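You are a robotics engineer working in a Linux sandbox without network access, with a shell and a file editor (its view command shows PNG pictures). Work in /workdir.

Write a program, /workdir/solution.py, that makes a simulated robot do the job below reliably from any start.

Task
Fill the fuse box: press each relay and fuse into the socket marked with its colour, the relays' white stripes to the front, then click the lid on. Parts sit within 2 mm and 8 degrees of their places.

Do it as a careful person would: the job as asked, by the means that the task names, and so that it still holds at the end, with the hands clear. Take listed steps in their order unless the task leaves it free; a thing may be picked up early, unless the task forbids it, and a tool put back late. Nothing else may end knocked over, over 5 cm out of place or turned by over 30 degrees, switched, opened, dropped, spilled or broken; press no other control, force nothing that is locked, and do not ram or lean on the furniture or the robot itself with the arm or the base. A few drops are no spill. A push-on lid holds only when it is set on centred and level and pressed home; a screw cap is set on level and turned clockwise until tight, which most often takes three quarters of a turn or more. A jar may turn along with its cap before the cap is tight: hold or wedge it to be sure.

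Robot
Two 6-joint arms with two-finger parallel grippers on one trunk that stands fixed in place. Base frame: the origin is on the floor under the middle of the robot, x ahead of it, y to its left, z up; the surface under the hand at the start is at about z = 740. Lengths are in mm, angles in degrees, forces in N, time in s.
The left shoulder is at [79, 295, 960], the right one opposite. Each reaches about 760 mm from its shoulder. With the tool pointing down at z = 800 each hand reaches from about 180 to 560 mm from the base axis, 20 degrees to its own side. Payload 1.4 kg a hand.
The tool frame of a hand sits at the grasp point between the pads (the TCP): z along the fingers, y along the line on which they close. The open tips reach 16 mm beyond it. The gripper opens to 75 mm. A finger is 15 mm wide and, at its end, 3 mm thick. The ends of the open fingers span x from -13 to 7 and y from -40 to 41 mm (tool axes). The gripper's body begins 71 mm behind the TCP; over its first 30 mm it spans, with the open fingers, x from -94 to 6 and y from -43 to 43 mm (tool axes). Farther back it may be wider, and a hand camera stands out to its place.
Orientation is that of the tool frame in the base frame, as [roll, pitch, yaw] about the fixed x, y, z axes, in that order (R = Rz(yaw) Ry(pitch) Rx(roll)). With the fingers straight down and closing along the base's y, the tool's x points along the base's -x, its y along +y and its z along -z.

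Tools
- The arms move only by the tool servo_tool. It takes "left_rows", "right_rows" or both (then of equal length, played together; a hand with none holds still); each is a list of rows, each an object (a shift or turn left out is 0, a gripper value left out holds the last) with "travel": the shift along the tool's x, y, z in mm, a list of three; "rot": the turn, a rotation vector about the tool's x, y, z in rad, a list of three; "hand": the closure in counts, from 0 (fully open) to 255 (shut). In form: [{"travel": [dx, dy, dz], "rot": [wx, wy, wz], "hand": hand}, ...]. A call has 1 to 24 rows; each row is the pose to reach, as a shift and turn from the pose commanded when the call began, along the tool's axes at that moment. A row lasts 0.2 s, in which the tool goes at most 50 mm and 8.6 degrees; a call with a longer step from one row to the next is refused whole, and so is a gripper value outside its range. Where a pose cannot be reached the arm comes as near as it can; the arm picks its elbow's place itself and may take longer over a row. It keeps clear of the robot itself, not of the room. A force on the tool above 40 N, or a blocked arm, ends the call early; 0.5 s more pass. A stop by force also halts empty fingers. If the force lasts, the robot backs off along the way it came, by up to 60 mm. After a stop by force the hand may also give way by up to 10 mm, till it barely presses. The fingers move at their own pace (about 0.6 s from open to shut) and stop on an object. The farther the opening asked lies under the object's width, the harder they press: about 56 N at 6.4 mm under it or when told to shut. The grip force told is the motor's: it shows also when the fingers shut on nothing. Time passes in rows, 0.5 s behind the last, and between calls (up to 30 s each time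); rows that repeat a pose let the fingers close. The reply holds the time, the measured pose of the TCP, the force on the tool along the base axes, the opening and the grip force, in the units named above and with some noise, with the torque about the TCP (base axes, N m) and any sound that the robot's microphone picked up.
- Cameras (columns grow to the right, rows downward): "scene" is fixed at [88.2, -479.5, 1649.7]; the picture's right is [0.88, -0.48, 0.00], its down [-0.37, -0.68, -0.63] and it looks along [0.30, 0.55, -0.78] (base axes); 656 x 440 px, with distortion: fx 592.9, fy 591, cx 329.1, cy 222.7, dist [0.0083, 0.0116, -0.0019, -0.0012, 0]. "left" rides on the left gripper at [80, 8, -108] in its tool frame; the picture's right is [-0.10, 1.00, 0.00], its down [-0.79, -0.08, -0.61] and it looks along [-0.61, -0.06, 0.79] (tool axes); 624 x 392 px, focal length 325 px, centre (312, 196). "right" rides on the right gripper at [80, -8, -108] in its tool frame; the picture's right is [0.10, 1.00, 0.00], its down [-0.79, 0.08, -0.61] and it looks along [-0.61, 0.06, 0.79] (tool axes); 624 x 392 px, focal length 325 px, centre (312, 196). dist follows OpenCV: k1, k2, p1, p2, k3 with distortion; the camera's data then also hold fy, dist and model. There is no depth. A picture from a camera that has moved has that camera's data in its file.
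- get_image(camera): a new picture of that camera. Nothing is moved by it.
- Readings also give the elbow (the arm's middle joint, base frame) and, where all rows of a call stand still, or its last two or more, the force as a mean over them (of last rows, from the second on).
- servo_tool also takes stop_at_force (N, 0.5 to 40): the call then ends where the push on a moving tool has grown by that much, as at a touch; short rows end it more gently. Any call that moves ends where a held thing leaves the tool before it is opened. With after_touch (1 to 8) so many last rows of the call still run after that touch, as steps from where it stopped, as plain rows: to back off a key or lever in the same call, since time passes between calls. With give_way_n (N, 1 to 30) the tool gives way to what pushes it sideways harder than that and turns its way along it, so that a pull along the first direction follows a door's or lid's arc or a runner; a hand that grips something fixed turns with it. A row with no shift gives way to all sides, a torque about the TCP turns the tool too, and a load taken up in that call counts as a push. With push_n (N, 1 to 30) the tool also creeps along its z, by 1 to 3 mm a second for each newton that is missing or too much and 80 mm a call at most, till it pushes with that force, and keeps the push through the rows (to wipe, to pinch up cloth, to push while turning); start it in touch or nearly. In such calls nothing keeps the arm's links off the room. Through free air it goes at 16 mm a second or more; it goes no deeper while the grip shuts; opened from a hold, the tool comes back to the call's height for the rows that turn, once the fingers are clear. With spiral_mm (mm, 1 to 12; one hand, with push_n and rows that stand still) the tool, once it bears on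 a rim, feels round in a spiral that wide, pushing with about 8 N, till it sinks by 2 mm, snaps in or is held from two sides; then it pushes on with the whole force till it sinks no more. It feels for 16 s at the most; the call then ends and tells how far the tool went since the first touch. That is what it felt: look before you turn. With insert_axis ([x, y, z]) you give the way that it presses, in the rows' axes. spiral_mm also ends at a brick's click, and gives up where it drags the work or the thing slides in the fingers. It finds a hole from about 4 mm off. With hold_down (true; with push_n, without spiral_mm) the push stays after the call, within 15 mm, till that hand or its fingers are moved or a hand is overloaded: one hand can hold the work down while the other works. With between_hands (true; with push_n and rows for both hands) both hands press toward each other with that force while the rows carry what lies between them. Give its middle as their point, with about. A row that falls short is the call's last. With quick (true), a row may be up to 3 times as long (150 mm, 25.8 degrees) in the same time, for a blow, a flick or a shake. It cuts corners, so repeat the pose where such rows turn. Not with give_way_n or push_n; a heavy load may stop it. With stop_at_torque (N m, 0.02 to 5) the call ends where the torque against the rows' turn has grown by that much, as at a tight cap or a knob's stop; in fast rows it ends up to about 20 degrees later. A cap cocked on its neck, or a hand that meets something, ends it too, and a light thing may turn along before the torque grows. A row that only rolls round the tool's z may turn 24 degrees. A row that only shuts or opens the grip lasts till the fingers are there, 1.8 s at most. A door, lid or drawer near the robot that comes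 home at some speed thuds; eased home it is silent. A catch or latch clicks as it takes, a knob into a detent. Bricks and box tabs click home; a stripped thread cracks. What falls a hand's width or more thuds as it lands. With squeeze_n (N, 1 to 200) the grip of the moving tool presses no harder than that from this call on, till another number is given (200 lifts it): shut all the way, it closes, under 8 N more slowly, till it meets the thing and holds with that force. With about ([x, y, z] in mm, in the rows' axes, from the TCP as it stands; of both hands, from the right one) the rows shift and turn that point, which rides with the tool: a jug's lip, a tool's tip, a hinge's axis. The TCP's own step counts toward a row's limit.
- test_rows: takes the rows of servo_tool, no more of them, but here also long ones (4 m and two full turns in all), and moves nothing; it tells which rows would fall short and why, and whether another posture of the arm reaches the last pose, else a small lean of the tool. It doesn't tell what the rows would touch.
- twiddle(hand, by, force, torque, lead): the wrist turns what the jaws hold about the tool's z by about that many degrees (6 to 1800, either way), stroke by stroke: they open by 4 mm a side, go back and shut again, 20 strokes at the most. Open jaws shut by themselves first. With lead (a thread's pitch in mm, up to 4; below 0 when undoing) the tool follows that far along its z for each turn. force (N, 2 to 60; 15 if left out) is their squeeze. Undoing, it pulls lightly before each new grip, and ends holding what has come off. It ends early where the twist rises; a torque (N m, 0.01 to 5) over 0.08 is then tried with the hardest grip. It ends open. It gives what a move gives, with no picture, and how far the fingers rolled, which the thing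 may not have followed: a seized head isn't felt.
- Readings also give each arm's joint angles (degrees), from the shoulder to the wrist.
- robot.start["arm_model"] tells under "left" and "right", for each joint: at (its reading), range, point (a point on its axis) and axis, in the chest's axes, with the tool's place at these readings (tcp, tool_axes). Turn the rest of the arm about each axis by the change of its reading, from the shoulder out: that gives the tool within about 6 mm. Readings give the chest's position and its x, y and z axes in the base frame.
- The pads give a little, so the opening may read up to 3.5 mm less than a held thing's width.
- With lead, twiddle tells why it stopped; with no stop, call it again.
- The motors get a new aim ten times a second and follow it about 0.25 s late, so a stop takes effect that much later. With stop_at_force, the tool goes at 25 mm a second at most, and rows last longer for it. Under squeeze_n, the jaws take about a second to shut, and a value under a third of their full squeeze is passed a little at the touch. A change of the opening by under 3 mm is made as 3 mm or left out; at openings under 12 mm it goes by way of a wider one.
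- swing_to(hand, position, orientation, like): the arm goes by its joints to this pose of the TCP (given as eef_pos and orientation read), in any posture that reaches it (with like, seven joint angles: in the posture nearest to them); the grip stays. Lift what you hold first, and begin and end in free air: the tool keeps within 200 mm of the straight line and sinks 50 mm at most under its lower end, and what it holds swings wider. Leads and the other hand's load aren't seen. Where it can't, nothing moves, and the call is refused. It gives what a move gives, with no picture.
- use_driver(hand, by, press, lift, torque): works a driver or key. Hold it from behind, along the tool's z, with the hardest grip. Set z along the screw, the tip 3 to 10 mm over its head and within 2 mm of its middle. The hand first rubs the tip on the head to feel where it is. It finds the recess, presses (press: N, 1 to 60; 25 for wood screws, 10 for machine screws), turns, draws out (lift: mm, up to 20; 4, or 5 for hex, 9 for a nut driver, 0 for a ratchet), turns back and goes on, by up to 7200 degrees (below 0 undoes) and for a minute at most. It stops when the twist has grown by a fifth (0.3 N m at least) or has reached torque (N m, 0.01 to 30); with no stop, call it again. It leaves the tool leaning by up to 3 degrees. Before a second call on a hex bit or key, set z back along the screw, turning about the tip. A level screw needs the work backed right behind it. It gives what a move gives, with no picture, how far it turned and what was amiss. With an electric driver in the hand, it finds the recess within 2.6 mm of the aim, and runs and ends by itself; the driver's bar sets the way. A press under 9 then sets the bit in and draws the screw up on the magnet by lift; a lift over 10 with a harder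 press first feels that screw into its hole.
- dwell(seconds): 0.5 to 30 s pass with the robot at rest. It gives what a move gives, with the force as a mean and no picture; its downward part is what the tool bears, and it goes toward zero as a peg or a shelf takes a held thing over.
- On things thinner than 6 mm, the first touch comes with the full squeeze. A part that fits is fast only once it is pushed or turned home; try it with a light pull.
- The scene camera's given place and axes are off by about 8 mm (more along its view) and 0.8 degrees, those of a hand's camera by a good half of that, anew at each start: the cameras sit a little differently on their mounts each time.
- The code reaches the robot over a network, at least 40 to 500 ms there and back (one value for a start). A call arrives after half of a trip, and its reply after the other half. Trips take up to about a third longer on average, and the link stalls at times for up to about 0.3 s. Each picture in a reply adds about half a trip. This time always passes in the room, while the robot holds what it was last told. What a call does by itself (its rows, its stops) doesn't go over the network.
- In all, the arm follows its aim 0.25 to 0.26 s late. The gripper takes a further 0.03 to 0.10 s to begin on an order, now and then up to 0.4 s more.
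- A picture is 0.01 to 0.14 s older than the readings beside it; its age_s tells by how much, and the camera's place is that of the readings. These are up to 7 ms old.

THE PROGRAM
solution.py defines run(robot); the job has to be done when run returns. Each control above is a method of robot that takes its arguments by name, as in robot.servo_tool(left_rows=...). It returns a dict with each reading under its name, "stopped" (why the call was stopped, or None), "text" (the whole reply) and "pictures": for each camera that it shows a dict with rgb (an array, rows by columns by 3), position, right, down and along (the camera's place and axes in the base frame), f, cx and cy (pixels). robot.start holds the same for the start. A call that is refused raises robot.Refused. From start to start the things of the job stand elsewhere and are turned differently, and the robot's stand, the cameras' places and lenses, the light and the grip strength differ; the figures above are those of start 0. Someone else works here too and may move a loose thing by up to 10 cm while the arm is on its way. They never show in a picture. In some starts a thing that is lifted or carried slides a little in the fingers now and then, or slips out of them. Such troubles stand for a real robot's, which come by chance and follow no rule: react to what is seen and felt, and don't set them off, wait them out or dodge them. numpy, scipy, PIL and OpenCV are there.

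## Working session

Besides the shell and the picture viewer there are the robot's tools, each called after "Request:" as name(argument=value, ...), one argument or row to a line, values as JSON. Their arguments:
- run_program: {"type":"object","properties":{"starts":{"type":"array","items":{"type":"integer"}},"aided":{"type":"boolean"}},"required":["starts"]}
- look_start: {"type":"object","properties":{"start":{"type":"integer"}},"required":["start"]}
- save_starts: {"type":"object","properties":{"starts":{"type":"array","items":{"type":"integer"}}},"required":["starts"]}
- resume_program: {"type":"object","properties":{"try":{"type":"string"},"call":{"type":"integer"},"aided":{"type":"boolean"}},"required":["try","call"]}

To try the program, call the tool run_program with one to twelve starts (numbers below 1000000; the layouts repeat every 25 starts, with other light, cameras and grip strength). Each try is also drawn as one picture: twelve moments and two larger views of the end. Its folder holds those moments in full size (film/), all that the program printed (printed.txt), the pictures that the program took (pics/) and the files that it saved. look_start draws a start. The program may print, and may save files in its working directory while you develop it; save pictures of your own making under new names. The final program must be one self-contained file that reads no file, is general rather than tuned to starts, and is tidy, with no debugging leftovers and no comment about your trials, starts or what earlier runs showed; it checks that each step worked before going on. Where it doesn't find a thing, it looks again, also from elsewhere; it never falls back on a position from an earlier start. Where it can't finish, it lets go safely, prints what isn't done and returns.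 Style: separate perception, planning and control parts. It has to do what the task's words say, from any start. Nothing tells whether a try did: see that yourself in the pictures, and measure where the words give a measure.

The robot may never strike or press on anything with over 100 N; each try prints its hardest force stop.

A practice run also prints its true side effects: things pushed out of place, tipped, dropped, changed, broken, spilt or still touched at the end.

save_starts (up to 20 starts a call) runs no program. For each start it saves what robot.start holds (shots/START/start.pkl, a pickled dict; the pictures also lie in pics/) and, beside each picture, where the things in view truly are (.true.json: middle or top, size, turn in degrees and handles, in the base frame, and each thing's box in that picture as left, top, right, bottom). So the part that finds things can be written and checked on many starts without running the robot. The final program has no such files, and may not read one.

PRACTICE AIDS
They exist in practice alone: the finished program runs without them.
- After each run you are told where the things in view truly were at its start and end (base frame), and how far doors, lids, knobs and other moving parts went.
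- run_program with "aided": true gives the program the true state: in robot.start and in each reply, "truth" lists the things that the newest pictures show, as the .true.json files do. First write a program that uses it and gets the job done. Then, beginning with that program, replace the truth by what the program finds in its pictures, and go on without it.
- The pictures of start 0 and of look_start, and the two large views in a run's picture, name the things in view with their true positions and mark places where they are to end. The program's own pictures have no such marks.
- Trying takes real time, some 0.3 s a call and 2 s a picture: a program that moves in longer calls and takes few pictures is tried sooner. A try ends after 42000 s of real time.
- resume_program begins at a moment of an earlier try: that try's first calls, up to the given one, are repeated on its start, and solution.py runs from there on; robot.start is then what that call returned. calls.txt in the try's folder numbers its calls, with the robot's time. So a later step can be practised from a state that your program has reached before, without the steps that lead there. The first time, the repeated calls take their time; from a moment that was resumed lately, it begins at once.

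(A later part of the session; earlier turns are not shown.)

```bash
cd /workdir; cat src/e_colours.py src/f_things.py
```

```text
# ======================================================================================
# Perception: colours
# ======================================================================================

HUES = {"red": 0, "orange": 22, "yellow": 51, "green": 131, "blue": 216, "purple": 268}


def patch(view, seen, middle, size):
    """The colours on a rectangle or in a box of a shape; None where much of it is out of sight."""
    grid = np.stack(np.meshgrid(*(np.linspace(-s / 2, s / 2, 15 if s else 1) for s in size)), -1).reshape(-1, 3)
    pixels = view.pixels(apply(seen, grid + middle))
    usable = view.usable(pixels)
    return np.maximum(view.colours(pixels[None])[0][usable], 0) if usable.mean() > 0.8 else None


def purity(colours):
    return np.ptp(colours, axis=-1) / (colours.max(-1) + 40)


def hue(colours):
    red, green, blue = np.moveaxis(colours, -1, 0)
    return np.degrees(np.arctan2(np.sqrt(3) * (green - blue), 2 * red - green - blue))


def hue_gap(colours, name):
    return np.abs((hue(colours) - HUES[name] + 180) % 360 - 180)


def vivid(colours):
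    """A patch's colour where lettering and glare wash it out least."""
    return np.median(colours[np.argsort(-purity(colours))[:len(colours) // 5]], axis=0)


def brightness(colours):
    return colours @ (0.3, 0.59, 0.11)


def name_colour(kind, colours, middle_grey=0.0):
    """Which of a kind's colours a lettered patch has; a brightness between them tells grey from black."""
    colour = vivid(colours)
    name = min((name for name in kind.colours if name in HUES), key=lambda name: hue_gap(colour, name))
    if kind is Relay and (purity(colour) < 0.14 or hue_gap(colour, name) > 35):
        return "grey" if np.percentile(brightness(colours), 10) > middle_grey else "black"
    return name


def label_colour(view, seen, kind, y):
    """The colour that the box's label asks for at the socket at y."""
    middle = LABEL_X[kind], y, 0
    if kind is Relay:
        label, plate = patch(view, seen, middle, (7, 36, 0)), patch(view, seen, (SOCKETS[kind][0][0], y, 0), (26, 26, 0))
        return None if label is None or plate is None else name_colour(kind, label, 0.97 * np.median(plate))
    label, number = patch(view, seen, middle, (5, 20, 0)), patch(view, seen, middle, (5, 10, 0))
    if label is None or number is None:
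        return None
    name = name_colour(kind, label)
    # In bright light orange pales toward yellow, but its number is white where yellow's is black.
    lighter = 100 * (brightness(number).mean() / brightness(label).mean() - 1)
    return "orange" if name == "yellow" and hue(vivid(label)) - lighter < 46 else name


def part_colour(view, seen, kind, holder_grey):
    """The colour of an upright part: a relay's by its top, a fuse's by its shaded front.

    Gives None where the place doesn't show, and an empty name where no part stands there.
    """
    face = patch(view, seen, *(((0, 0, kind.height), (24, 24, 0)) if kind is Relay else ((-14.2, 0, 9), (0, 5, 14))))
    if face is None:
        return None
    colour = name_colour(kind, face, 0.85 * holder_grey)
    outline = Fit(view, kind.pieces(colour), seen, (1, 1, 0.5, 1, 1, 2), reaches=(3, 2)).support
    there = outline > 0.58 if kind is Relay else outline > 0.3 and np.median(purity(face)) > 0.2
    return colour if there else ""


def top_brightness(view, seen, pieces):
    """How bright the top of a shape's first block is, where the others don't hide it."""
    grid = np.stack(np.meshgrid(*(np.linspace(-half + 4, half - 4, 21) for half in pieces[0].half[:2]), 0), -1).reshape(-1, 3)
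    for piece in pieces[1:]:
        if isinstance(piece, Block):
            grid = grid[~piece.hides(inverse(seen)[:3, 3], grid, 1.0)]
    pixels = view.pixels(apply(seen, grid))
    values = brightness(view.colours(pixels[None])[0])[view.usable(pixels)]
    return np.percentile(values, 65) if len(values) > 30 else None


# ======================================================================================
# Perception: what stands where
# ======================================================================================

LOOSE_RISE = 8.0
ALL_TURNS = np.arange(-49, 50, 7)


class Seat:
    """A socket or a holder's slot.

    label is the colour that a socket asks for, holds that of the part in it, rise how far that part is above home.
    """

    def __init__(self, thing, kind, place, holds=None):
        self.thing, self.kind, self.place = thing, kind, place
        self.label, self.holds, self.rise, self.fast = None, holds, 0.0, False

    def __str__(self):
        return f"{self.kind.name} socket {SOCKETS[self.kind].index(self.place) + 1} ({self.label})"

    @property
    def done(self):
        return self.fast and self.holds == self.label

    def local(self, rise=None):
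        return pose((*self.place, self.rise if rise is None else rise))

    def pose(self, arm, rise=None):
        return self.thing.pose(arm) @ self.local(rise)


class Thing:
    """Something that stands level. Each arm keeps its own sighting: the pose, and its sag at that time."""

    def __init__(self, name, body, expected):
        self.name, self.body, self.latest, self.height = name, body, pose(expected), expected[2]
        self.seats, self.sightings = [], {}

    def pieces(self, without=None):
        parts = [placed(seat.kind.pieces(seat.holds), seat.local())
                 for seat in self.seats if seat.holds and seat is not without]
        return sum(parts, self.body())

    def pose(self, arm):
        return self.sightings[arm.side][0] if arm.side in self.sightings else self.latest

    def attend(self, arm):
        """Give the arm the sag that goes with its sighting."""
        if arm.side in self.sightings:
            arm.sag = self.sightings[arm.side][1].copy()

    def fit(self, arm, view, span=130.0, without=None):
        """Its fit in a view, at its last pose or else within span of that; None where it doesn't show."""
        pieces, guess = self.pieces(without), self.pose(arm)
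        fit = align(view, pieces, inverse(arm.camera) @ guess, (14, 14, 14), (8, 8, 8, 2, 2, 2))
        if span and (fit.support < 0.85 or arm.side not in self.sightings):
            fit = best_of(filter(None, [fit, locate(view, arm.camera, pieces, guess, span, ALL_TURNS - yaw_of(guess))]))
        place = arm.camera @ fit.seen
        plausible = abs(place[2, 3] - self.height) < 30 and place[2, 2] > np.cos(np.radians(9))
        return fit if plausible and fit.support > 0.65 and fit.count > 60 else None

    def sight(self, arm, view, **options):
        """Fit it in a view and keep the result."""
        fit = self.fit(arm, view, **options)
        if fit:
            arm.level_by(fit.seen)
            self.latest = arm.camera @ fit.seen
            self.sightings[arm.side] = self.latest, arm.sag.copy()
        return fit


def make_box():
    box = Thing("fuse box", box_pieces, (520, 40, BENCH_Z + BOX_HEIGHT))
    box.seats = [Seat(box, kind, place) for kind in (Relay, Fuse) for place in SOCKETS[kind]]
    return box


def make_holder(kind):
    holder = Thing(kind.name + " holder", lambda: holder_pieces(kind),
                   (440, 280 if kind is Relay else -230, BENCH_Z + HOLDER_HEIGHT))
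    holder.seats = [Seat(holder, kind, place, "some " + kind.name) for place in HOLDER_SLOTS[kind]]
    return holder


def make_lid():
    return Thing("lid", lid_pieces, (590, 330, BENCH_Z + LID_HEIGHT))


def read_labels(box, view, fit):
    for seat in box.seats:
        seat.label = seat.label or label_colour(view, fit.seen, seat.kind, seat.place[1])
    return all(seat.label for seat in box.seats)


def read_slots(holder, view, fit):
    """Note which part is in each slot that shows; true once all are known."""
    grey = top_brightness(view, fit.seen, holder.pieces())
    for seat in holder.seats:
        if grey and seat.holds and seat.holds not in seat.kind.colours:
            colour = part_colour(view, fit.seen @ seat.local(), seat.kind, grey)
            if colour is not None:
                seat.holds = colour or None
    return all(seat.holds in (None, *seat.kind.colours) for seat in holder.seats)


class Load:
    """What a hand holds. grip is its pose in the tool frame; it may slide along z and turn about y."""
    SLIDES = [pose(Z * slide, turn_about(Y * turn)) for slide in (0, -4, 4, -8, 8, -12) for turn in (0, -7, 7)]

    def __init__(self, pieces, width, grip):
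        pitch = turn_vector(grip[:3, :3] @ POINTING_DOWN)[1]
        self.first = self.grip = pose(grip[:3, 3] * (1, 0, 1), turn_about(Y * pitch) @ POINTING_DOWN)
        self.pivot = pose(inverse(self.first)[:3, 3])
        self.pieces, self.width = placed(pieces, inverse(self.pivot)), width

    def track(self, arm, view):
        """Find it between the fingers and mask it in the view."""
        cover_hand(view, arm.mount, self.width + 1, pads=False)
        guess = inverse(arm.mount) @ self.first @ self.pivot
        fit = max((Fit(view, self.pieces, guess, (1.2, 1, 4, 1, 3.5, 1), (5, 3, 2, 2), slide) for slide in self.SLIDES),
                  key=lambda fit: fit.count * fit.support - fit.strain)
        if fit.support > 0.55:
            self.grip = arm.mount @ fit.seen @ inverse(self.pivot)
        cover_hand(view, arm.mount, arm.gap)
        if self.pieces[0].colour != "clear":
            corners = apply(self.pivot, self.pieces[0].corners())
            view.cover(apply(inverse(arm.mount) @ self.grip, np.r_[corners, corners * (0.8, 0.8, 1) - Z * Fuse.pins]))
        return fit

    def tool_for(self, place):
        return place @ inverse(self.grip)
```

```bash
cd /workdir; diff keep/src015/p_skills.py src/p_skills.py; cat dev/dbg.py dev/z_push.py dev/dig.py dev/ent.py dev/lib.py dev/mk.sh
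```

```text
13,16d12
< def clicked(reply):
<     return any(word in str(reply.get("heard")) for word in ("snap", "click"))
< 
< 
79d74
<         grip = inverse(arm.tool) @ thing.pose(arm) @ local
83c78
<                 return grip
---
>                 return inverse(arm.tool) @ thing.pose(arm) @ local
110,111c105,107
<     def press(self, arm, home):
<         """Push straight down, harder and harder, till it clicks; then ease off."""
---
>     def press(self, arm, travel):
>         """Push straight down, harder and harder, on something that is travel short of home, till it clicks."""
>         home = shifted(arm.goal, Z * (arm.tool[2, 3] - arm.goal[2, 3] - travel))
113,114c109
<             reply = arm.move(shifted(home, -Z * depth), pace=4, settle=0)
<             if clicked(reply) or reply["stopped"] or arm.force[2] > 33:
---
>             if arm.clicked:
116,117c111,114
<         eased = arm.move(home, pace=8, settle=0)
<         return clicked(reply) or clicked(eased)
---
>             if arm.move(shifted(home, -Z * depth), pace=4, settle=0)["stopped"] or arm.force[2] > 33:
>                 break
>         arm.move(home, pace=8, settle=0)
>         return arm.clicked
130c127
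<         self.travel(arm, tool(-26, 0, ENTRY_TILT))
---
>         self.travel(arm, tool(-26, 16, ENTRY_TILT))
133c130
<             arm.move(tool(-20, back, ENTRY_TILT), tool(-8, back, ENTRY_TILT), pace=8)
---
>             arm.move(tool(-20, back + 13, ENTRY_TILT), tool(-8, back + 5, ENTRY_TILT), pace=8)
135,137c132,134
<             down = [tool(depth, back, ENTRY_TILT) for depth in (-6, -4, -2, 0, 1, 1.5)]
<             draw = [tool(2, back - 9 * share, ENTRY_TILT) for share in (0.2, 0.4, 0.6, 0.8, 1, 1)]
<             right = [tool(2.5 + 2.5 * share, back - 9 + 5 * share ** 2, ENTRY_TILT - (ENTRY_TILT + 1) * share)
---
>             arm.clicked = False
>             glide = [(-6, 3.7), (-4, 2.5), (-2, 1.2), (0, 0), (1, -0.7), (1.5, -1.5), (2, -2.5), (2, -3.5), (2, -4.5), (2, -5.5), (2, -6), (2, -6)]
>             right = [tool(2.5 + 2.5 * share, back - 6 + 3 * share ** 2, ENTRY_TILT - (ENTRY_TILT + 1) * share)
139c136
<             arm.play(down + draw + right + [tool(6, back - 2.5)] * 2)
---
>             arm.play([tool(depth, back + x, ENTRY_TILT) for depth, x in glide] + right + [tool(6, back - 2.5)] * 2)
142c139
<                 return tool(socket.kind.pins, back - 2.5)
---
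>                 return place[2, 3]
147c144
<         """Measure how far the part in a socket stands above home."""
---
>         """Measure how far the part in a socket stands above home; it is fast if it clicked and is down."""
153,155c150,151
<         fits = [Fit(view, pieces, fit.seen @ socket.local(rise), (0.6, 0.6, 2, 1.5, 1.5, 1.5), reaches=(5, 3, 2))
<                 for rise in (0, 4, LOOSE_RISE)]
<         part = best_of(fits)
---
>         part = best_of(Fit(view, pieces, fit.seen @ socket.local(rise), (0.6, 0.6, 2, 1.5, 1.5, 1.5), reaches=(5, 3, 2))
>                        for rise in (0, 4, LOOSE_RISE))
158c154,170
<             socket.rise = rise if rise > 2 else 0.0
---
>             socket.fast &= rise < 4
>             socket.rise = 0.0 if socket.fast else max(rise, 0)
> 
>     def push_home(self, arm, socket, lean):
>         """Press on a part's top with the shut fingers."""
>         grasp = hand_pose((0, 0, 0), 0, lean)
>         touch = shifted(grasp, Z * socket.kind.height - apply(grasp, FINGER_OUTLINE[3]) * (1, 0, 1))
>         self.box.attend(arm)
>         for height in (40, 12):
>             self.travel(arm, shifted(socket.pose(arm) @ touch, Z * height), gap=0)
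>             self.box.sight(arm, arm.look(), span=40)
>             arm.trim()
>         arm.move(socket.pose(arm) @ touch, pace=5)
>         arm.clicked = False
>         socket.fast = self.press(arm, socket.rise)
>         arm.move(shifted(arm.goal, Z * 20), shifted(arm.goal, Z * 30), pace=14, gap=socket.kind.width + 15)
>         self.check_seat(arm, socket)
165,173c177,182
<         if source is socket:
<             home = load.tool_for(socket.pose(arm, 0))
<         else:
<             source.holds, source.rise = None, 0.0
<             arm.move(shifted(arm.goal, Z * 22), pace=9, settle=0)
<             home = self.enter(arm, load, socket)
<             socket.holds, socket.rise = colour, LOOSE_RISE
<         if colour == socket.label and self.press(arm, home):
<             socket.rise = 0.0
---
>         source.holds, source.rise = None, 0.0
>         arm.move(shifted(arm.goal, Z * 22), pace=9, settle=0)
>         socket.rise = self.enter(arm, load, socket)
>         socket.holds = colour
>         clearance = apply(inverse(load.grip), FINGER_OUTLINE[3])[2]
>         socket.fast = colour == socket.label and clearance > 1 and self.press(arm, socket.rise)
175a185,186
>         if colour == socket.label and not socket.fast:
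>             self.push_home(arm, socket, carry.lean)
181c192
<         seat = pose((-0.5, 0, LID_ON))
---
>         seat = pose((-1, 0, LID_ON))
199,201c210,213
<         print(self.held_in_box(arm, load))
<         done = self.press(arm, tool(0))
<         print(self.held_in_box(arm, load))
---
>         self.held_in_box(arm, load)
>         arm.clicked = False
>         done = self.press(arm, 1.5)
>         self.held_in_box(arm, load)
207c219
< LID_ON = 32.0
---
> LID_ON = 35.8


# ---- dev instrumentation
import pickle, time, traceback
np.set_printoptions(suppress=True,precision=2,linewidth=200)
LOG=[]; RB=[None]
class Rec:
    def __init__(s,robot): s.r=robot; s.start=robot.start; s.Refused=robot.Refused; s.last=robot.start; s.truth=robot.start.get('truth'); s.n=0
    def __getattr__(s,name):
        def call(**kw):
            r=getattr(s.r,name)(**kw); s.n+=1
            q=r
            if name=='get_image':
                q=dict(r); q['pictures']={c:{**p,'rgb':cv2.imencode('.png',p['rgb'])[1]} for c,p in r['pictures'].items()}
            LOG.append(dict(name=name,kw=kw,r=q,last=s.last,n=s.n))
            if name=='get_image': s.truth=r.get('truth')
            elif name!='test_rows':
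                s.last=r
                x=[l for l in r['text'].split('\n') if not l.startswith(('left_','right_','chest','time_s','left joints','right joints','stops so'))]
                if x: say('REPLY',x)
            return r
        return call
def P6(T): return np.r_[T[:3,3],turn_vector(T)]
def say(*a): print(f'[{RB[0].n} {RB[0].last["time_s"]:.0f}s]',*a,flush=True)
def hook(owner,name,after=None,before=None):
    isdict=isinstance(owner,dict); old=owner[name] if isdict else getattr(owner,name)
    def new(*a,**k):
        if before: before(*a,**k)
        r=old(*a,**k)
        if after: after(r,*a,**k)
        return r
    if isdict: owner[name]=new
    else: setattr(owner,name,new)
def mark(**k):
    if LOG: LOG[-1].setdefault('marks',[]).append(k)
def _sight(f,t,arm,view,**k):
    say('  see',t.name,arm.side,*((P6(t.latest),'sup %.2f'%f.support,f.count,'sag',arm.sag[:2]) if f else ('NONE',)))
    mark(what='sight',name=t.name,seen=f and f.seen,mount=arm.mount,camera=arm.camera,gap=arm.gap,seats=[(s.holds,s.rise) for s in t.seats])
hook(Thing,'sight',_sight)
def _track(f,l,arm,view):
    say('  held',P6(inverse(l.first)@l.grip),'sup %.2f'%f.support,f.count)
    mark(what='track',first=l.first,grip=l.grip,mount=arm.mount,colour=l.pieces[0].colour,width=l.width)
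hook(Load,'track',_track)
hook(Arm,'calibrate',lambda r,a,v: say('  mount',a.side,P6(inverse(a.told_mount)@inverse(a.mount_fits[-1].seen))[:3],'%.2f'%a.mount_fits[-1].support))
hook(Worker,'survey',lambda r,w: say('SURVEY',[s.label for s in w.box.seats],[[s.holds for s in h.seats] for h in w.holders]))
hook(Worker,'carry',before=lambda w,c: say('CARRY',c.arm.side,c.source.holds,'from',c.source.thing.name,c.source.place,'to',c.socket,'lean',c.lean,'room %.0f'%c.room))
hook(Worker,'held_in_box',lambda r,w,a,l: say('  inbox',None if r is None else P6(r),'F',a.force,'lead',(a.aim-a.read)[:3,3]))
hook(Worker,'take',lambda r,w,a,t,lo,g,*x,**k: say('  took',P6(g@r),'gap',a.gap))
hook(Worker,'press',lambda r,w,a,h: say('  pressed',r,[(e['n'],e['r'][a.side+'_ft_force'][2]) for e in LOG[-8:] if e['name']=='servo_tool']))
hook(Worker,'check_seat',lambda r,w,a,s: say('  seat',s,s.holds,'rise %.1f'%s.rise))
hook(Worker,'push_home',before=lambda w,a,s,l: say('PUSH HOME',s))
_run=run
def run(robot):
    RB[0]=Rec(robot); t0=time.process_time()
    try: _run(RB[0])
    finally:
        say('END cpu %.0f'%(time.process_time()-t0),'pictures',sum(e['name']=='get_image' for e in LOG))
        pickle.dump(LOG,open('log.pkl','wb'))

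_press=Worker.press; _n=[0]
def _p(w,a,t):
    _n[0]+=1
    if a.gap>3 and a.gap<50 and _n[0] in (2,8,12): say('SKIP press'); return False
    return _press(w,a,t)
Worker.press=_p
import sys,re,glob
for d in sorted(sum((glob.glob(f'/workdir/runs/{a}*') for a in sys.argv[1:]),[])):
    print('=====',d); n=0; tries=[]; k=0
    for l in open(d+'/printed.txt'):
        l=l.rstrip(); body=re.sub(r'^\[\d+ \d+s\] *','',l)
        nums=lambda: [float(x) for x in re.findall(r'-?\d+\.?\d*',body)]
        show=False
        if body.startswith('CARRY'):
            if k: tries.append(k)
            k=0; last=l
        elif body.startswith('inbox'): k+=1
        elif body.startswith('held'):
            v=nums(); show=abs(v[2])>2.5 or abs(v[4])>4 or abs(v[0])>3.5 or v[6]<0.6
        elif body.startswith('see'): show='NONE' in body or float(body.split('sup ')[1][:4])<0.7
        elif body.startswith('seat'): 
            r=float(body.split()[-1]); show= r!=0 and not (6<r<10.5 and body.split('(')[1].split(')')[0]!=body.split()[-3])
        elif body.startswith('pressed'): show='True' not in body
        elif body.startswith('REPLY'): show=body!="REPLY ['heard: snap']"
        elif body.startswith('took'): v=nums(); show=max(map(abs,v[:3]))>2.6
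        elif body.startswith('mount'): show=False
        else: show=True
        if show: print(l[:260])
    print('entries',tries+[k])
import sys,re,glob
SY={'relay':[100-50*i for i in range(5)],'fuse':[30.48*(3.5-i) for i in range(8)]}; SX={'relay':31.5,'fuse':-22.55}
from collections import Counter
C=Counter()
for d in sorted(sum((glob.glob(f'/workdir/runs/{a}*') for a in sys.argv[1:]),[])):
    cur=None; seqs=[]
    for l in open(d+'/printed.txt'):
        m=re.search(r'\[(\d+).*CARRY (\w+) (\w+) .* to (\w+) socket (\d).* lean (\d+)',l)
        if m: cur=[m.groups(),[]]; seqs.append(cur)
        elif 'see lid' in l: cur=None
        elif cur and 'inbox' in l and 'None' not in l:
            v=[float(x) for x in re.findall(r'-?\d+\.?\d*',l.split('inbox')[1])]; g=cur[0]
            cur[1].append('(%.1f %.1f %.1f p%.0f)'%(v[0]-SX[g[3]],v[1]-SY[g[3]][int(g[4])-1],v[2],v[4]))
    for g,s in seqs:
        if s: C[g[3],len(s)]+=1
        if len(s)>1: print(d[-9:],*g,*s)
print(sorted(C.items()))
import glob, pickle, json, sys, time, os
for _f in sorted(glob.glob('/workdir/src/[a-y]_*.py')): exec(compile(open(_f).read(),_f,'exec'))
np.set_printoptions(suppress=True,precision=2,linewidth=200)
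def start(s): return pickle.load(open(f'/workdir/shots/{s}/start.pkl','rb'))
def truth(s):
    d={}
    for c in ['scene','left','right']:
        for t in json.load(open(f'/workdir/shots/{s}/pics/000_{c}.true.json'))['things']: d[(t['name'],tuple(t['centre']))]=t
    return list(d.values())
def overlay(view,fits,sc=2,crop=None,gamma=1):
    im=(255*(np.clip(view.rgb,0,255)/255)**gamma).astype(np.uint8)[:,:,::-1].copy()
    im=cv2.resize(im,None,fx=sc,fy=sc,interpolation=cv2.INTER_CUBIC)
    cov=cv2.resize(view.covered,None,fx=sc,fy=sc,interpolation=cv2.INTER_NEAREST)
    cs,_=cv2.findContours(cov,cv2.RETR_LIST,cv2.CHAIN_APPROX_NONE); cv2.drawContours(im,cs,-1,(255,128,0),1)
    for f in fits:
        if f is None or not f.count: continue
        px=view.pixels(apply(f.seen,f.edges.points))
        for p,ok in zip(px,f.found):
            cv2.circle(im,tuple(np.round(((p+.5)*sc-.5)*16).astype(int).tolist()),int(16*max(.7,sc/4)),(0,255,0) if ok else (0,0,255),-1,cv2.LINE_AA,4)
    if crop: im=im[crop[1]*sc:crop[3]*sc,crop[0]*sc:crop[2]*sc]
    return im
def montage(ims,cols,name='a',labels=None):
    h=max(i.shape[0] for i in ims); w=max(i.shape[1] for i in ims)
    ims=[np.pad(i,((0,h-i.shape[0]),(0,w-i.shape[1]),(0,0))) for i in ims]
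    for i,l in zip(ims,labels or []): cv2.putText(i,str(l),(4,16),0,.55,(0,255,255),2)
    while len(ims)%cols: ims.append(np.zeros_like(ims[0]))
    cv2.imwrite(f'/workdir/view/{name}.png',np.vstack([np.hstack(ims[i:i+cols]) for i in range(0,len(ims),cols)]))
def readpose(r,side): return pose(r[side+'_eef_pos'],Rotation.from_euler('xyz',r[side+'_orientation'],degrees=True).as_matrix())
COL={Relay:['grey','grey','black','purple','black'],Fuse:['yellow','yellow','green','green','orange','orange','red','blue']}
def mounts(S):
    M={};B={}
    for side in ('left','right'):
        B[side]=colour_balance(S['pictures'][side])
        v=View(S['pictures'][side],B[side]); nom=inverse(readpose(S,side))@v.told
        M[side]=inverse(fit_fingers(v,nom,75).seen)
    return M,B
def load_log(run):
    L=pickle.load(open(glob.glob(f'/workdir/runs/{run}*/log.pkl')[0],'rb'))
    for e in L:
        if e['name']=='get_image':
            for p in e['r']['pictures'].values():
                if p['rgb'].ndim<3: p['rgb']=cv2.imdecode(p['rgb'],1)
    return L
class FakeRobot:
    def __init__(s,S): s.start=S
def P6(T): return np.r_[T[:3,3],turn_vector(T)]
#!/bin/bash
cd /workdir; cat src/[a-y]_*.py "$@" > solution.py; python -m py_compile solution.py
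```

```bash
cd /workdir; ls runs | tail -30; python dev/ent.py 016 | cut -c1-260; python dev/ent.py 017 | cut -c1-260
```

```text
004_start0
005_start0
006_start0
008_start0
009_start0
010_start0
011_start0
012_start0
013_start1
013_start2
014_start0
015_start0
016_start1
016_start2
016_start3
016_start5
016_start6
016_start7
017_start10
017_start11
017_start12
017_start13
017_start14
017_start15
017_start16
017_start17
017_start18
017_start19
017_start8
017_start9
16_start1 48 left grey relay 4 36 (1.7 -5.5 10.8 p-1) (3.5 -4.5 10.9 p-1) (1.2 -0.5 7.9 p0)
16_start1 134 left black relay 2 28 (-1.0 -3.8 11.6 p3) (0.1 -0.2 8.0 p-0)
16_start1 158 right orange fuse 5 28 (-2.0 1.3 11.4 p-0) (1.4 0.0 6.4 p-1)
16_start1 199 right yellow fuse 5 28 (-0.2 2.9 11.3 p-0) (1.3 0.1 8.0 p-0)
16_start1 243 right blue fuse 3 36 (2.7 3.0 12.4 p-3) (-0.7 3.1 13.1 p-4) (0.8 -0.1 9.1 p-5)
16_start1 297 right red fuse 5 32 (1.0 3.0 11.8 p-1) (0.8 -0.0 9.1 p-0)
16_start2 70 left grey relay 5 36 (3.9 -6.1 11.4 p-2) (1.2 -0.2 7.8 p-1)
16_start2 225 left blue fuse 3 24 (-3.1 -0.8 11.9 p2) (-1.1 -2.3 11.5 p-1) (1.4 -0.7 8.0 p0)
16_start3 55 left grey relay 4 28 (0.5 -3.6 10.8 p-0) (0.0 -0.1 8.3 p-1)
16_start3 211 right yellow fuse 6 24 (-0.5 2.6 11.5 p-3) (1.0 0.1 7.4 p1)
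16_start3 272 right blue fuse 5 28 (-0.9 2.7 13.0 p-3) (-1.2 2.6 11.4 p-1) (1.4 0.1 7.5 p-0)
16_start3 299 left blue fuse 3 24 (1.4 1.5 12.1 p-1) (0.9 -0.8 8.0 p-1)
16_start5 86 left black relay 4 32 (0.7 -4.5 11.3 p-1) (-0.1 -0.3 8.2 p-1)
16_start6 32 left grey relay 1 28 (0.1 -5.0 11.3 p4) (-0.1 -0.1 7.8 p-0)
16_start6 152 right green fuse 6 20 (-1.9 2.5 11.5 p2) (-3.0 2.8 11.6 p2) (2.9 2.5 11.6 p2) (-4.8 2.3 11.6 p2) (1.5 0.1 5.1 p2)
16_start6 245 right red fuse 5 28 (-1.9 1.2 11.8 p2) (1.5 0.1 7.2 p-2)
16_start7 83 left black relay 4 36 (2.6 -4.7 11.4 p-1) (0.6 -4.4 11.2 p-1) (2.9 -4.2 11.3 p-1) (-1.2 -4.2 11.2 p-1) (0.3 -0.1 7.9 p-0)
[(('fuse', 1), 50), (('fuse', 2), 6), (('fuse', 3), 3), (('fuse', 5), 1), (('relay', 1), 33), (('relay', 2), 5), (('relay', 3), 1), (('relay', 5), 1)]
7_start11 12 left grey relay 3 24 (1.1 -3.0 10.7 p-1) (1.3 -3.3 10.7 p-0) (3.6 -2.4 10.9 p-1) (0.3 -2.9 11.2 p-1) (1.8 -2.7 10.9 p-1) (7.4 -2.5 10.9 p-1) (0.3 -2.8 10.8 p-1) (4.6 -2.7 10.6 p-1) (1.5 -3.8 10.8 p-0) (9.0 -3.0 10.7 p-1) (-3.9 -1.4 10.8 p-1) (3.6 
7_start11 82 left grey relay 3 24 (26.5 -4.9 31.2 p-7) (24.4 -5.2 27.7 p-7) (24.0 -4.6 27.7 p-7) (23.3 -3.0 28.4 p-7) (26.2 -8.2 29.6 p-15) (24.1 -5.3 27.6 p-5) (23.0 -4.3 28.8 p-8) (22.9 -3.6 28.5 p-7) (23.7 -6.4 27.7 p-5) (22.7 -3.5 28.9 p-8) (22.7 -2.9 28.6
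7_start11 151 left black relay 4 32 (2.7 -3.1 11.1 p-1) (2.0 -2.8 10.9 p-0) (3.1 -1.7 11.2 p-1) (-1.4 -1.6 10.9 p-0) (1.8 -2.5 11.1 p-1) (6.3 -2.0 11.0 p-0) (-1.9 -1.9 12.4 p-5) (2.4 -1.0 10.8 p-1) (-0.1 -2.2 11.1 p-0) (7.6 -1.9 12.7 p-6) (-5.8 1.1 11.2 p-1) (
7_start11 221 left black relay 4 36 (27.2 -6.5 29.6 p-7) (24.0 -4.5 28.4 p-6) (23.5 -3.2 28.4 p-7) (10.4 -1.2 35.1 p-1) (-18.0 1.8 39.5 p-10) (18.2 -1.8 24.7 p-8) (21.9 -1.8 16.4 p-6) (25.1 -3.9 16.8 p-2) (3.1 -3.7 35.3 p-7) (27.5 1.3 -4.8 p-9)
7_start11 309 right black relay 4 28 (1.0 2.8 11.3 p-0) (0.9 3.3 11.3 p-0) (3.1 3.5 12.4 p-1) (0.0 3.9 11.3 p-0) (0.4 3.9 11.3 p-0) (6.6 4.8 11.4 p-1) (0.4 2.1 10.0 p-5) (4.1 2.1 11.6 p2) (3.3 2.9 9.9 p-4) (7.9 3.5 12.7 p-5) (-6.1 3.4 11.2 p-4) (2.1 2.5 12.9 p
7_start11 379 left purple relay 3 28 (25.5 -2.9 27.6 p-7) (25.0 -2.8 27.6 p-7) (25.1 -3.0 27.4 p-6) (24.0 -2.6 28.4 p-7) (24.3 -8.9 31.1 p-15) (25.2 -7.3 27.5 p-5) (23.6 -3.0 28.9 p-8) (23.7 -2.5 28.7 p-7) (23.7 -8.3 31.1 p-16) (25.1 -6.1 27.2 p-5) (23.8 -3.0 
7_start12 14 left grey relay 3 32 (2.8 -3.4 10.9 p-1) (1.5 -3.6 11.9 p-3) (5.7 -2.5 11.0 p-2) (0.6 -3.9 10.8 p-1) (2.8 -3.8 10.9 p-1) (8.4 -3.1 10.8 p-0) (-0.4 -3.8 10.9 p-1) (4.3 -3.8 10.6 p0) (2.0 -3.0 10.7 p-1) (10.0 -3.0 10.7 p-1) (-2.8 -4.3 10.7 p-0) (3.6
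7_start12 84 left grey relay 3 32 (26.6 -3.5 30.7 p-7) (24.4 -4.0 27.3 p-6) (23.6 -3.5 27.9 p-6) (16.0 -4.4 24.8 p-9) (-33.2 3.3 32.1 p-6) (-28.2 2.9 33.3 p-3) (-27.4 4.4 33.7 p-1) (-27.2 5.3 32.6 p2) (-27.5 8.7 32.6 p-0) (-32.4 10.9 36.6 p5) (-28.4 17.8 28.6 
7_start12 177 left black relay 4 36 (0.9 -4.9 11.1 p-1) (-0.1 -3.2 11.2 p-1) (3.6 -3.6 11.2 p-1) (-1.4 -3.0 11.1 p-1) (0.4 -4.2 11.1 p-1) (5.2 -2.4 11.2 p-1) (-2.0 -3.6 11.2 p-1) (1.9 -2.8 11.1 p-1) (-1.7 -3.0 11.1 p-0)
7_start12 248 left purple relay 3 32 (25.8 -0.6 27.2 p-6) (24.6 -0.9 28.1 p-6) (24.6 -1.4 28.2 p-7) (23.7 -2.0 30.6 p-16) (26.9 -6.6 30.1 p-17) (24.5 -5.5 28.3 p-8) (24.3 -2.6 28.4 p-8) (28.3 -6.4 27.8 p-15) (25.2 -5.2 28.0 p-8) (24.3 -3.1 28.4 p-8) (24.9 -3.1
7_start13 12 left grey relay 3 28 (3.6 -3.3 11.4 p-1) (3.0 -2.6 11.3 p-1) (3.7 -2.8 11.2 p-1) (2.2 -3.0 11.1 p3) (2.6 -2.9 11.2 p-1) (7.2 -2.7 11.3 p-1) (-0.8 -3.0 11.1 p2) (4.2 -2.4 11.2 p-1) (1.7 -3.2 11.2 p-1) (8.0 -2.5 11.3 p-1) (-5.3 -3.0 11.1 p-0) (2.5 -
7_start13 82 left grey relay 3 28 (26.1 -3.3 30.4 p-7) (24.3 -4.1 27.6 p-7) (24.3 -4.0 27.5 p-6) (22.9 -3.4 28.7 p-7) (24.4 -7.2 27.7 p-5) (22.9 -4.3 28.9 p-7) (23.1 -3.7 28.4 p-6) (24.2 -7.2 27.6 p-5) (22.9 -3.8 28.9 p-7) (23.2 -3.7 28.4 p-7)
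7_start13 151 left black relay 4 36 (0.9 -3.9 11.4 p-0) (1.7 -2.9 11.4 p2) (2.3 -3.3 11.4 p-1) (-2.1 -2.6 11.3 p-0) (1.1 -3.6 11.6 p2) (5.0 -2.7 11.4 p-1) (-3.3 -3.3 11.3 p-1) (2.4 -3.1 11.5 p-1) (0.2 -2.9 11.4 p-1) (7.0 -3.2 11.4 p-1) (-5.8 -4.0 11.4 p-1) (1.
7_start13 233 left purple relay 3 28 (25.6 -2.6 27.0 p-5) (25.0 -2.6 27.6 p-7) (24.2 -2.6 28.1 p-6) (24.0 -3.0 29.0 p-9) (23.5 -9.6 31.3 p-15) (25.2 -8.0 27.6 p-6) (23.9 -4.2 28.9 p-8) (23.9 -3.7 28.4 p-7) (23.8 -8.8 30.8 p-16) (25.3 -6.8 27.5 p-6) (23.8 -4.1 
7_start13 302 right orange fuse 5 28 (1.4 4.6 11.8 p0) (1.4 3.6 11.8 p1) (3.4 4.2 11.8 p0) (-1.1 4.3 11.7 p-0) (1.5 3.9 11.9 p1) (5.8 3.6 12.3 p-1) (-3.6 4.3 11.8 p-1) (2.4 3.1 11.9 p-0) (0.4 4.7 11.8 p1) (7.4 3.8 11.9 p0) (-4.9 3.7 11.8 p-1) (1.0 4.0 11.8 p1)
7_start14 11 left grey relay 1 28 (3.4 -2.1 11.2 p3) (3.6 -2.5 11.0 p-2) (5.3 -2.1 11.0 p-1) (0.8 -2.3 10.9 p3) (3.2 -1.9 11.1 p2) (6.1 -0.6 10.9 p-1) (-1.5 -2.1 11.0 p-1) (5.1 -1.8 11.0 p-1) (3.6 -2.6 11.0 p3) (10.7 -1.7 10.9 p-1) (-1.0 -1.5 10.6 p-2) (3.1 -1
7_start14 80 right grey relay 5 32 (1.9 1.9 10.9 p-0) (1.5 2.8 11.0 p-0) (2.9 2.3 10.9 p-0) (-0.5 2.7 10.9 p-0) (0.6 1.1 10.9 p-0) (4.5 3.0 10.9 p-0) (-2.1 2.4 10.9 p-0) (3.0 1.7 11.0 p-1) (4.0 2.3 11.1 p-1) (10.8 1.9 11.0 p-1) (-4.5 1.9 11.0 p-1) (2.6 2.3 11.
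7_start14 151 right black relay 4 28 (1.7 3.1 11.6 p-0) (2.8 2.7 11.7 p-1) (2.8 1.6 11.5 p-0) (0.7 2.3 11.6 p-1) (-0.5 0.2 9.2 p-0)
7_start14 192 left purple relay 1 28 (2.6 -2.8 11.2 p-0) (0.3 -0.4 9.3 p-1)
7_start14 214 right purple relay 3 32 (3.1 2.5 11.5 p-0) (1.6 2.7 11.5 p-0) (4.7 2.8 11.4 p-1) (0.7 1.9 11.5 p-1) (1.3 2.2 11.5 p-1) (6.6 1.5 11.6 p-1) (-2.0 0.9 11.7 p-0) (3.8 2.7 11.4 p-1) (0.4 2.3 11.5 p-1) (7.8 2.7 11.6 p-1) (-4.9 4.4 11.5 p-0) (0.3 -0.2 9
7_start14 302 right purple relay 3 24 (-0.9 0.9 11.1 p-0) (1.7 2.9 11.1 p-1) (2.5 2.7 11.0 p-1) (0.1 2.0 11.1 p-1) (1.1 3.9 11.0 p-1) (5.4 2.4 11.1 p-1) (-2.8 3.5 11.0 p-1) (2.7 3.7 11.1 p-1) (0.5 3.7 11.0 p-1) (8.1 1.9 11.6 p-1) (-5.0 2.6 11.0 p-1) (1.9 3.5 1
7_start14 371 left black relay 2 32 (0.1 -2.0 10.9 p-1) (-0.4 -1.5 10.9 p-0) (3.1 -0.6 10.8 p-0) (-1.9 -0.5 10.9 p-1) (0.8 -0.1 8.8 p-0)
7_start15 10 left grey relay 3 28 (5.1 -3.4 10.8 p-1) (2.7 -3.8 10.8 p-1) (5.0 -2.7 10.8 p-1) (0.9 -2.7 10.8 p-1) (4.3 -3.0 10.9 p-1) (7.3 -2.2 11.0 p-1) (0.1 -3.6 10.9 p-1) (3.9 -3.1 10.9 p-1) (-1.7 -3.3 11.8 p4) (9.7 -3.1 11.2 p-1) (-4.1 -3.1 11.3 p3) (3.7 -
7_start15 80 left grey relay 3 28 (26.1 -4.8 30.7 p-7) (25.7 -4.9 27.9 p-7) (24.2 -4.7 27.6 p-6) (23.4 -3.6 29.4 p-13) (27.0 -7.7 28.5 p-15) (28.5 -1.2 12.0 p-6) (22.5 -0.5 29.0 p-7) (23.0 -1.3 28.6 p-7) (26.2 -8.5 32.0 p-17) (24.2 -7.5 26.0 p0) (22.7 -3.0 29.
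7_start15 149 left black relay 4 36 (1.2 -4.0 11.5 p-1) (0.7 -3.6 11.6 p-1) (3.4 -2.8 11.6 p-1) (-0.3 -4.1 11.6 p-1) (0.7 -2.4 11.6 p-1) (4.7 -3.7 11.6 p-1) (-0.5 -2.7 11.6 p-2) (2.2 -2.6 11.6 p-1) (-0.3 -4.0 11.5 p-1) (4.7 -3.1 10.5 p3) (-4.2 -2.5 11.7 p2) (2
7_start15 219 left black relay 4 36 (26.4 -5.3 31.5 p-7) (24.0 -5.2 30.0 p-7) (23.1 -4.7 29.5 p-6) (23.2 -3.7 30.6 p-19) (33.2 -4.2 26.3 p-14)
7_start16 14 left grey relay 3 28 (1.8 -2.8 11.0 p-0) (3.6 -3.6 10.9 p-1) (4.9 -3.6 10.9 p-1) (0.8 -3.4 10.9 p-1) (2.8 -2.7 10.9 p-0) (7.3 -2.7 10.9 p-1) (-2.2 -3.9 12.5 p1) (3.7 -3.0 10.9 p-0) (2.2 -3.2 10.9 p-1) (9.3 -2.6 10.8 p-0) (-2.9 -3.9 10.8 p-1) (3.5 
7_start16 84 left grey relay 3 28 (25.9 -5.1 30.5 p-7) (24.3 -5.7 27.8 p-6) (23.9 -5.2 27.5 p-6) (22.6 -3.5 28.8 p-7) (23.1 -7.7 30.4 p-13) (24.0 -5.9 27.5 p-5) (22.6 -3.7 28.9 p-8) (22.8 -3.9 28.4 p-7) (23.1 -9.1 31.1 p-14) (24.2 -7.9 27.6 p-5) (22.4 -4.2 29.
7_start16 153 left black relay 2 24 (2.3 -2.4 11.1 p-1) (2.1 -2.3 12.2 p-3) (4.4 -3.4 11.3 p2) (-0.2 -2.4 12.2 p-3) (0.4 -2.4 12.5 p-3) (5.7 -2.0 11.4 p-2) (-1.6 -3.2 11.8 p-2) (2.1 -2.4 11.1 p-0) (0.3 -2.5 12.2 p-3) (8.0 -2.6 11.0 p-1) (-5.3 -2.5 12.5 p-3) (2
7_start16 222 left black relay 4 36 (0.8 -3.7 11.1 p-0) (1.7 -3.1 11.2 p-1) (2.6 -2.5 11.3 p-1) (-0.6 -3.2 11.2 p-1) (1.9 -3.1 11.9 p-2) (5.4 -2.9 11.3 p-1) (-3.6 -3.4 11.2 p-1) (1.9 -3.1 11.2 p-1) (-0.0 -3.2 11.3 p-1) (6.7 -2.5 11.3 p-1) (-4.7 -3.8 11.3 p-1) 
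7_start16 291 left purple relay 3 28 (24.0 -5.7 37.9 p-6) (25.9 -4.4 26.9 p-5) (25.8 -4.3 26.9 p-6) (24.5 -3.4 28.4 p-7) (25.4 -6.9 27.5 p-5) (24.2 -3.7 28.9 p-8) (24.5 -3.4 28.2 p-7) (26.8 -9.6 31.5 p-18) (25.1 -6.2 27.8 p-6) (24.4 -4.0 28.8 p-9) (24.3 -4.0 2
7_start16 360 right orange fuse 5 24 (1.6 3.4 11.9 p-1) (2.1 2.6 12.1 p-1) (4.5 3.7 11.8 p-1) (-0.0 4.4 11.9 p-1) (2.2 3.1 11.9 p1) (5.8 3.4 11.9 p-1) (-2.4 3.9 11.8 p-1) (3.4 3.1 11.9 p-1) (0.8 3.2 11.8 p-1) (8.3 2.8 11.9 p-1) (-4.3 3.2 11.9 p-1) (1.7 3.5 12.
7_start17 14 left grey relay 4 32 (1.0 -5.1 10.8 p-1) (3.6 -4.4 11.1 p-1) (4.8 -4.6 11.3 p-1) (1.8 -4.5 10.8 p-1) (2.7 -4.2 11.4 p-1) (6.4 -3.5 11.2 p-1) (-1.3 -4.4 10.7 p-1) (3.6 -3.9 11.2 p-1) (1.4 -4.0 11.1 p-1) (8.0 -4.5 11.5 p-2) (-3.5 -4.9 11.2 p-1) (1.8
7_start17 84 left grey relay 4 32 (26.0 -5.7 29.2 p-7) (23.4 -5.4 28.5 p-6) (23.2 -4.6 28.5 p-6) (17.8 -13.1 35.5 p-14) (23.0 -5.9 28.8 p-6) (23.3 -5.5 28.5 p-6) (22.6 -2.4 29.3 p-9) (22.3 -10.8 32.6 p-15) (22.9 -6.8 29.0 p-7) (23.9 -6.2 27.9 p-6) (8.6 -3.8 37
7_start17 153 left black relay 3 28 (1.6 -4.2 11.5 p-1) (1.5 -3.1 11.6 p-1) (2.8 -4.3 11.4 p-0) (-1.2 -3.5 11.4 p-0) (1.5 -3.4 11.5 p-0) (4.8 -4.0 11.5 p-1) (-2.2 -4.0 11.5 p-1) (2.9 -3.8 11.5 p-1) (1.0 -3.8 11.4 p-0) (7.5 -4.5 11.5 p-1) (-4.5 -4.1 11.5 p-1) (
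7_start17 222 left black relay 4 36 (24.6 -2.8 27.7 p-7) (23.4 -2.8 28.6 p-7) (23.1 -3.0 29.1 p-8) (19.2 -4.0 32.0 p-9) (21.3 -4.5 28.9 p-11)
7_start17 282 left purple relay 3 28 (2.3 -3.0 11.2 p-1) (2.0 -3.6 11.1 p-1) (4.0 -3.5 11.3 p-1) (0.1 -4.3 11.1 p-1) (2.7 -2.5 11.2 p-1) (5.3 -4.0 11.2 p-1) (-1.9 -3.5 11.4 p-1) (2.4 -3.5 11.4 p-1) (2.0 -3.9 11.4 p-1) (6.3 -2.8 11.2 p-1) (-4.7 -3.2 11.4 p-1) (
7_start18 12 left grey relay 3 28 (2.4 -3.4 10.8 p-1) (3.0 -2.9 10.8 p-1) (4.3 -1.4 10.9 p-1) (1.7 -2.0 10.8 p-1) (2.7 -1.2 10.6 p-1) (6.8 -2.5 11.1 p-1) (-1.7 -3.1 10.8 p-1) (4.7 -2.8 11.0 p-2) (2.0 -3.6 10.8 p-1) (8.2 -1.7 10.8 p-0) (-3.6 -4.8 10.8 p-1) (3.1
7_start18 82 left grey relay 3 32 (26.8 -4.0 30.7 p-6) (24.8 -4.6 27.5 p-7) (24.4 -4.1 27.9 p-7) (19.1 -4.2 32.4 p-16) (-60.8 15.7 -3.7 p11)
7_start18 136 left black relay 4 36 (1.1 -4.2 11.4 p-0) (3.5 -2.9 11.5 p-1) (3.2 -1.2 11.4 p-1) (-0.9 -3.0 11.4 p-0) (2.1 -1.8 11.4 p-1) (6.1 -1.5 11.4 p-1) (-3.8 -2.7 11.4 p-0) (1.7 -1.1 11.2 p-0) (1.8 -2.4 11.4 p-0) (6.0 -2.0 11.4 p-0) (-3.0 -3.7 11.5 p-1) (
7_start18 216 left purple relay 3 32 (2.0 -2.3 11.2 p0) (1.0 -2.8 11.4 p-1) (2.6 -3.2 11.3 p-1) (-0.4 -3.2 11.3 p-1) (1.0 -4.4 11.5 p-1) (5.4 -1.6 11.2 p-0) (-2.7 -2.0 11.2 p-0) (2.9 -3.3 11.2 p-0) (0.6 -2.1 11.2 p0) (7.4 -2.0 11.6 p-1) (-4.9 -1.8 11.2 p-0) (0
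7_start18 285 right orange fuse 5 28 (0.0 4.3 11.5 p-1) (0.8 3.1 11.5 p-1) (2.2 4.4 11.5 p-1) (-0.8 3.8 11.5 p-1) (0.9 0.6 11.2 p-0) (4.0 2.3 11.5 p-0) (-1.9 3.6 11.5 p-1) (3.6 4.5 11.5 p-1) (-1.3 3.0 11.5 p-0) (8.2 1.8 11.5 p-0) (-4.2 3.8 11.5 p-1) (1.1 3.5 1
7_start19 17 left grey relay 5 36 (2.1 -3.2 11.2 p-1) (3.2 -4.6 11.2 p-1) (5.0 -2.1 11.1 p-0) (0.7 -5.3 11.1 p-1) (4.0 -5.6 10.8 p0) (7.1 -2.8 11.0 p0) (-0.8 -4.6 11.0 p0) (5.0 -2.5 11.2 p-1) (2.0 -2.4 11.2 p-1) (8.4 -2.6 11.2 p0) (-2.5 -4.5 11.2 p-2) (3.8 -2.
7_start19 97 left black relay 4 28 (2.5 -5.2 11.2 p-1) (1.3 -2.8 11.1 p-1) (3.2 -2.4 11.1 p-1) (0.1 -2.3 11.2 p-1) (2.6 -2.8 11.0 p-1) (7.2 -4.1 11.1 p-0) (-3.1 -1.7 11.2 p-0) (2.5 -1.9 11.1 p-1) (3.2 -3.1 14.0 p-6) (8.5 -3.0 11.1 p-1) (-3.7 -2.9 11.2 p-1) (1.
7_start19 175 left purple relay 3 24 (3.3 -2.9 11.3 p-1) (2.9 -2.2 11.3 p0) (3.5 -2.6 11.3 p-1) (-0.1 -2.0 11.2 p-1) (3.1 -2.7 11.4 p-1) (5.3 -2.3 11.4 p-1) (-0.8 -2.2 11.2 p-0) (2.7 -0.3 11.3 p-1) (1.2 -3.6 11.2 p-0) (7.1 -2.1 11.2 p-0) (-5.3 -1.3 11.1 p-1) (
17_start8 14 left grey relay 2 24 (1.5 -4.1 11.1 p-1) (1.4 -2.8 11.1 p-1) (7.4 -2.8 11.0 p-2) (-1.1 -2.8 10.8 p-0) (4.3 -3.3 11.0 p-2) (6.5 -3.0 11.1 p-1) (-2.1 -2.7 11.1 p-1) (3.9 -2.9 11.0 p-1) (0.5 -2.7 11.1 p-1) (7.8 -2.6 11.2 p-1) (-3.2 -3.2 10.8 p-1) (-0
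17_start8 84 left grey relay 2 24 (26.2 -2.7 31.1 p-7) (24.0 -3.4 27.9 p-7) (24.0 -4.1 27.9 p-6) (23.3 -4.1 28.6 p-8) (26.2 -12.7 29.5 p-16) (24.2 -10.9 28.5 p-6) (22.9 -6.2 29.3 p-7) (23.0 -5.4 28.9 p-7) (25.7 -12.9 30.9 p-15) (24.1 -8.5 28.1 p-5) (22.7 -4.5 
17_start8 173 left purple relay 3 32 (1.3 -2.3 11.6 p-2) (1.7 -2.8 11.5 p-1) (2.6 -2.5 11.5 p-1) (-0.9 -2.7 11.5 p-1) (0.8 -2.2 11.5 p-1) (4.2 -2.1 11.6 p-1) (-2.7 -1.5 11.5 p-1) (2.3 -2.8 11.5 p-1) (-0.2 -2.7 11.5 p-2) (6.7 -2.2 11.5 p-1) (-4.8 -3.2 11.5 p-1)
17_start8 243 left black relay 2 24 (20.2 -5.9 37.5 p-1) (24.9 -4.9 27.6 p-6) (24.9 -4.8 27.5 p-6) (23.8 -3.9 28.5 p-7) (23.5 -10.8 30.9 p-15) (24.9 -9.1 27.8 p-6) (23.4 -4.0 28.9 p-8) (23.4 -3.6 28.6 p-7) (23.0 -11.0 32.2 p-20) (24.8 -10.1 27.9 p-6) (12.1 -7.
17_start8 312 right orange fuse 1 36 (0.3 3.5 12.0 p-0) (0.3 2.8 11.9 p-0) (2.1 4.4 12.0 p-0) (-1.8 3.7 12.0 p-0) (0.7 2.7 12.0 p-1) (4.4 2.6 12.0 p-1) (-4.0 2.2 12.0 p-0) (0.7 2.5 11.9 p-0) (-1.2 2.3 12.0 p-0) (6.8 3.2 11.9 p-1) (-5.3 2.8 12.0 p-1) (0.9 4.1 1
17_start8 383 right orange fuse 1 36 (-0.5 3.1 11.9 p-1) (-0.3 3.4 11.9 p-1) (3.0 3.1 12.1 p1) (-0.9 3.4 12.3 p2) (0.2 3.2 12.3 p2) (4.0 3.3 11.9 p-1) (-4.2 3.4 12.5 p3) (1.3 2.0 11.9 p-0) (-0.7 3.3 12.4 p2) (6.1 2.5 12.0 p-1) (-5.5 3.0 13.2 p-0) (1.2 2.8 11.9
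17_start9 14 right grey relay 5 36 (1.8 2.6 11.1 p-1) (4.0 3.1 11.6 p-1) (6.4 3.7 11.7 p-2) (1.1 3.6 11.6 p-1) (3.8 3.8 11.6 p-1) (8.1 3.7 11.6 p-1) (0.3 3.0 11.5 p-1) (6.1 3.5 11.6 p-2) (2.7 3.5 11.6 p-1) (11.0 4.0 11.6 p-1) (-1.5 3.8 11.6 p-2) (5.5 4.5 11.5 
17_start9 85 right grey relay 5 28 (42.8 18.8 32.6 p-11) (24.5 9.3 28.1 p-7) (23.5 5.2 31.1 p-15) (23.5 3.3 28.5 p-6) (23.8 3.2 28.3 p-8) (24.0 2.8 28.0 p-6) (21.9 4.9 32.9 p-23) (23.9 5.0 28.4 p-6) (23.5 4.7 28.9 p-7) (23.8 4.7 27.9 p-5) (26.8 6.6 29.1 p-16) 
17_start9 156 right black relay 4 28 (2.7 3.2 11.5 p-1) (2.6 3.7 11.5 p-0) (4.5 3.3 11.6 p-1) (-1.2 3.4 11.4 p-0) (2.3 4.5 11.6 p-1) (5.1 4.0 11.6 p-1) (-2.4 3.5 11.4 p-1) (4.2 3.9 11.4 p-1) (1.1 4.4 12.2 p1) (7.8 3.5 11.4 p-1) (-3.8 2.9 11.6 p-1) (2.6 4.3 11.
17_start9 227 right black relay 4 32 (1.4 4.3 11.4 p-1) (3.6 3.8 11.5 p-1) (0.1 4.4 11.3 p-1) (1.8 4.4 11.4 p-1) (6.0 3.9 11.5 p-1) (2.4 4.2 11.3 p-1) (-0.2 3.9 11.3 p-1) (7.5 3.9 11.4 p-1) (1.2 3.3 11.3 p-1)
17_start9 298 left purple relay 3 28 (1.9 -4.5 10.9 p0) (1.9 -2.6 10.9 p-0) (4.7 -2.7 11.0 p-1) (0.5 -2.8 10.9 p-0) (2.5 -1.9 11.0 p-1) (6.5 -2.7 11.0 p-0) (-1.8 -2.2 10.9 p-0) (3.8 -2.3 10.9 p-0) (0.9 -2.1 11.0 p-1) (8.1 -2.9 11.0 p-1) (-3.2 -1.9 11.0 p-1) (2
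[(('fuse', 1), 1), (('fuse', 12), 5), (('relay', 1), 2), (('relay', 2), 1), (('relay', 5), 5), (('relay', 9), 2), (('relay', 10), 2), (('relay', 11), 3), (('relay', 12), 38)]
```

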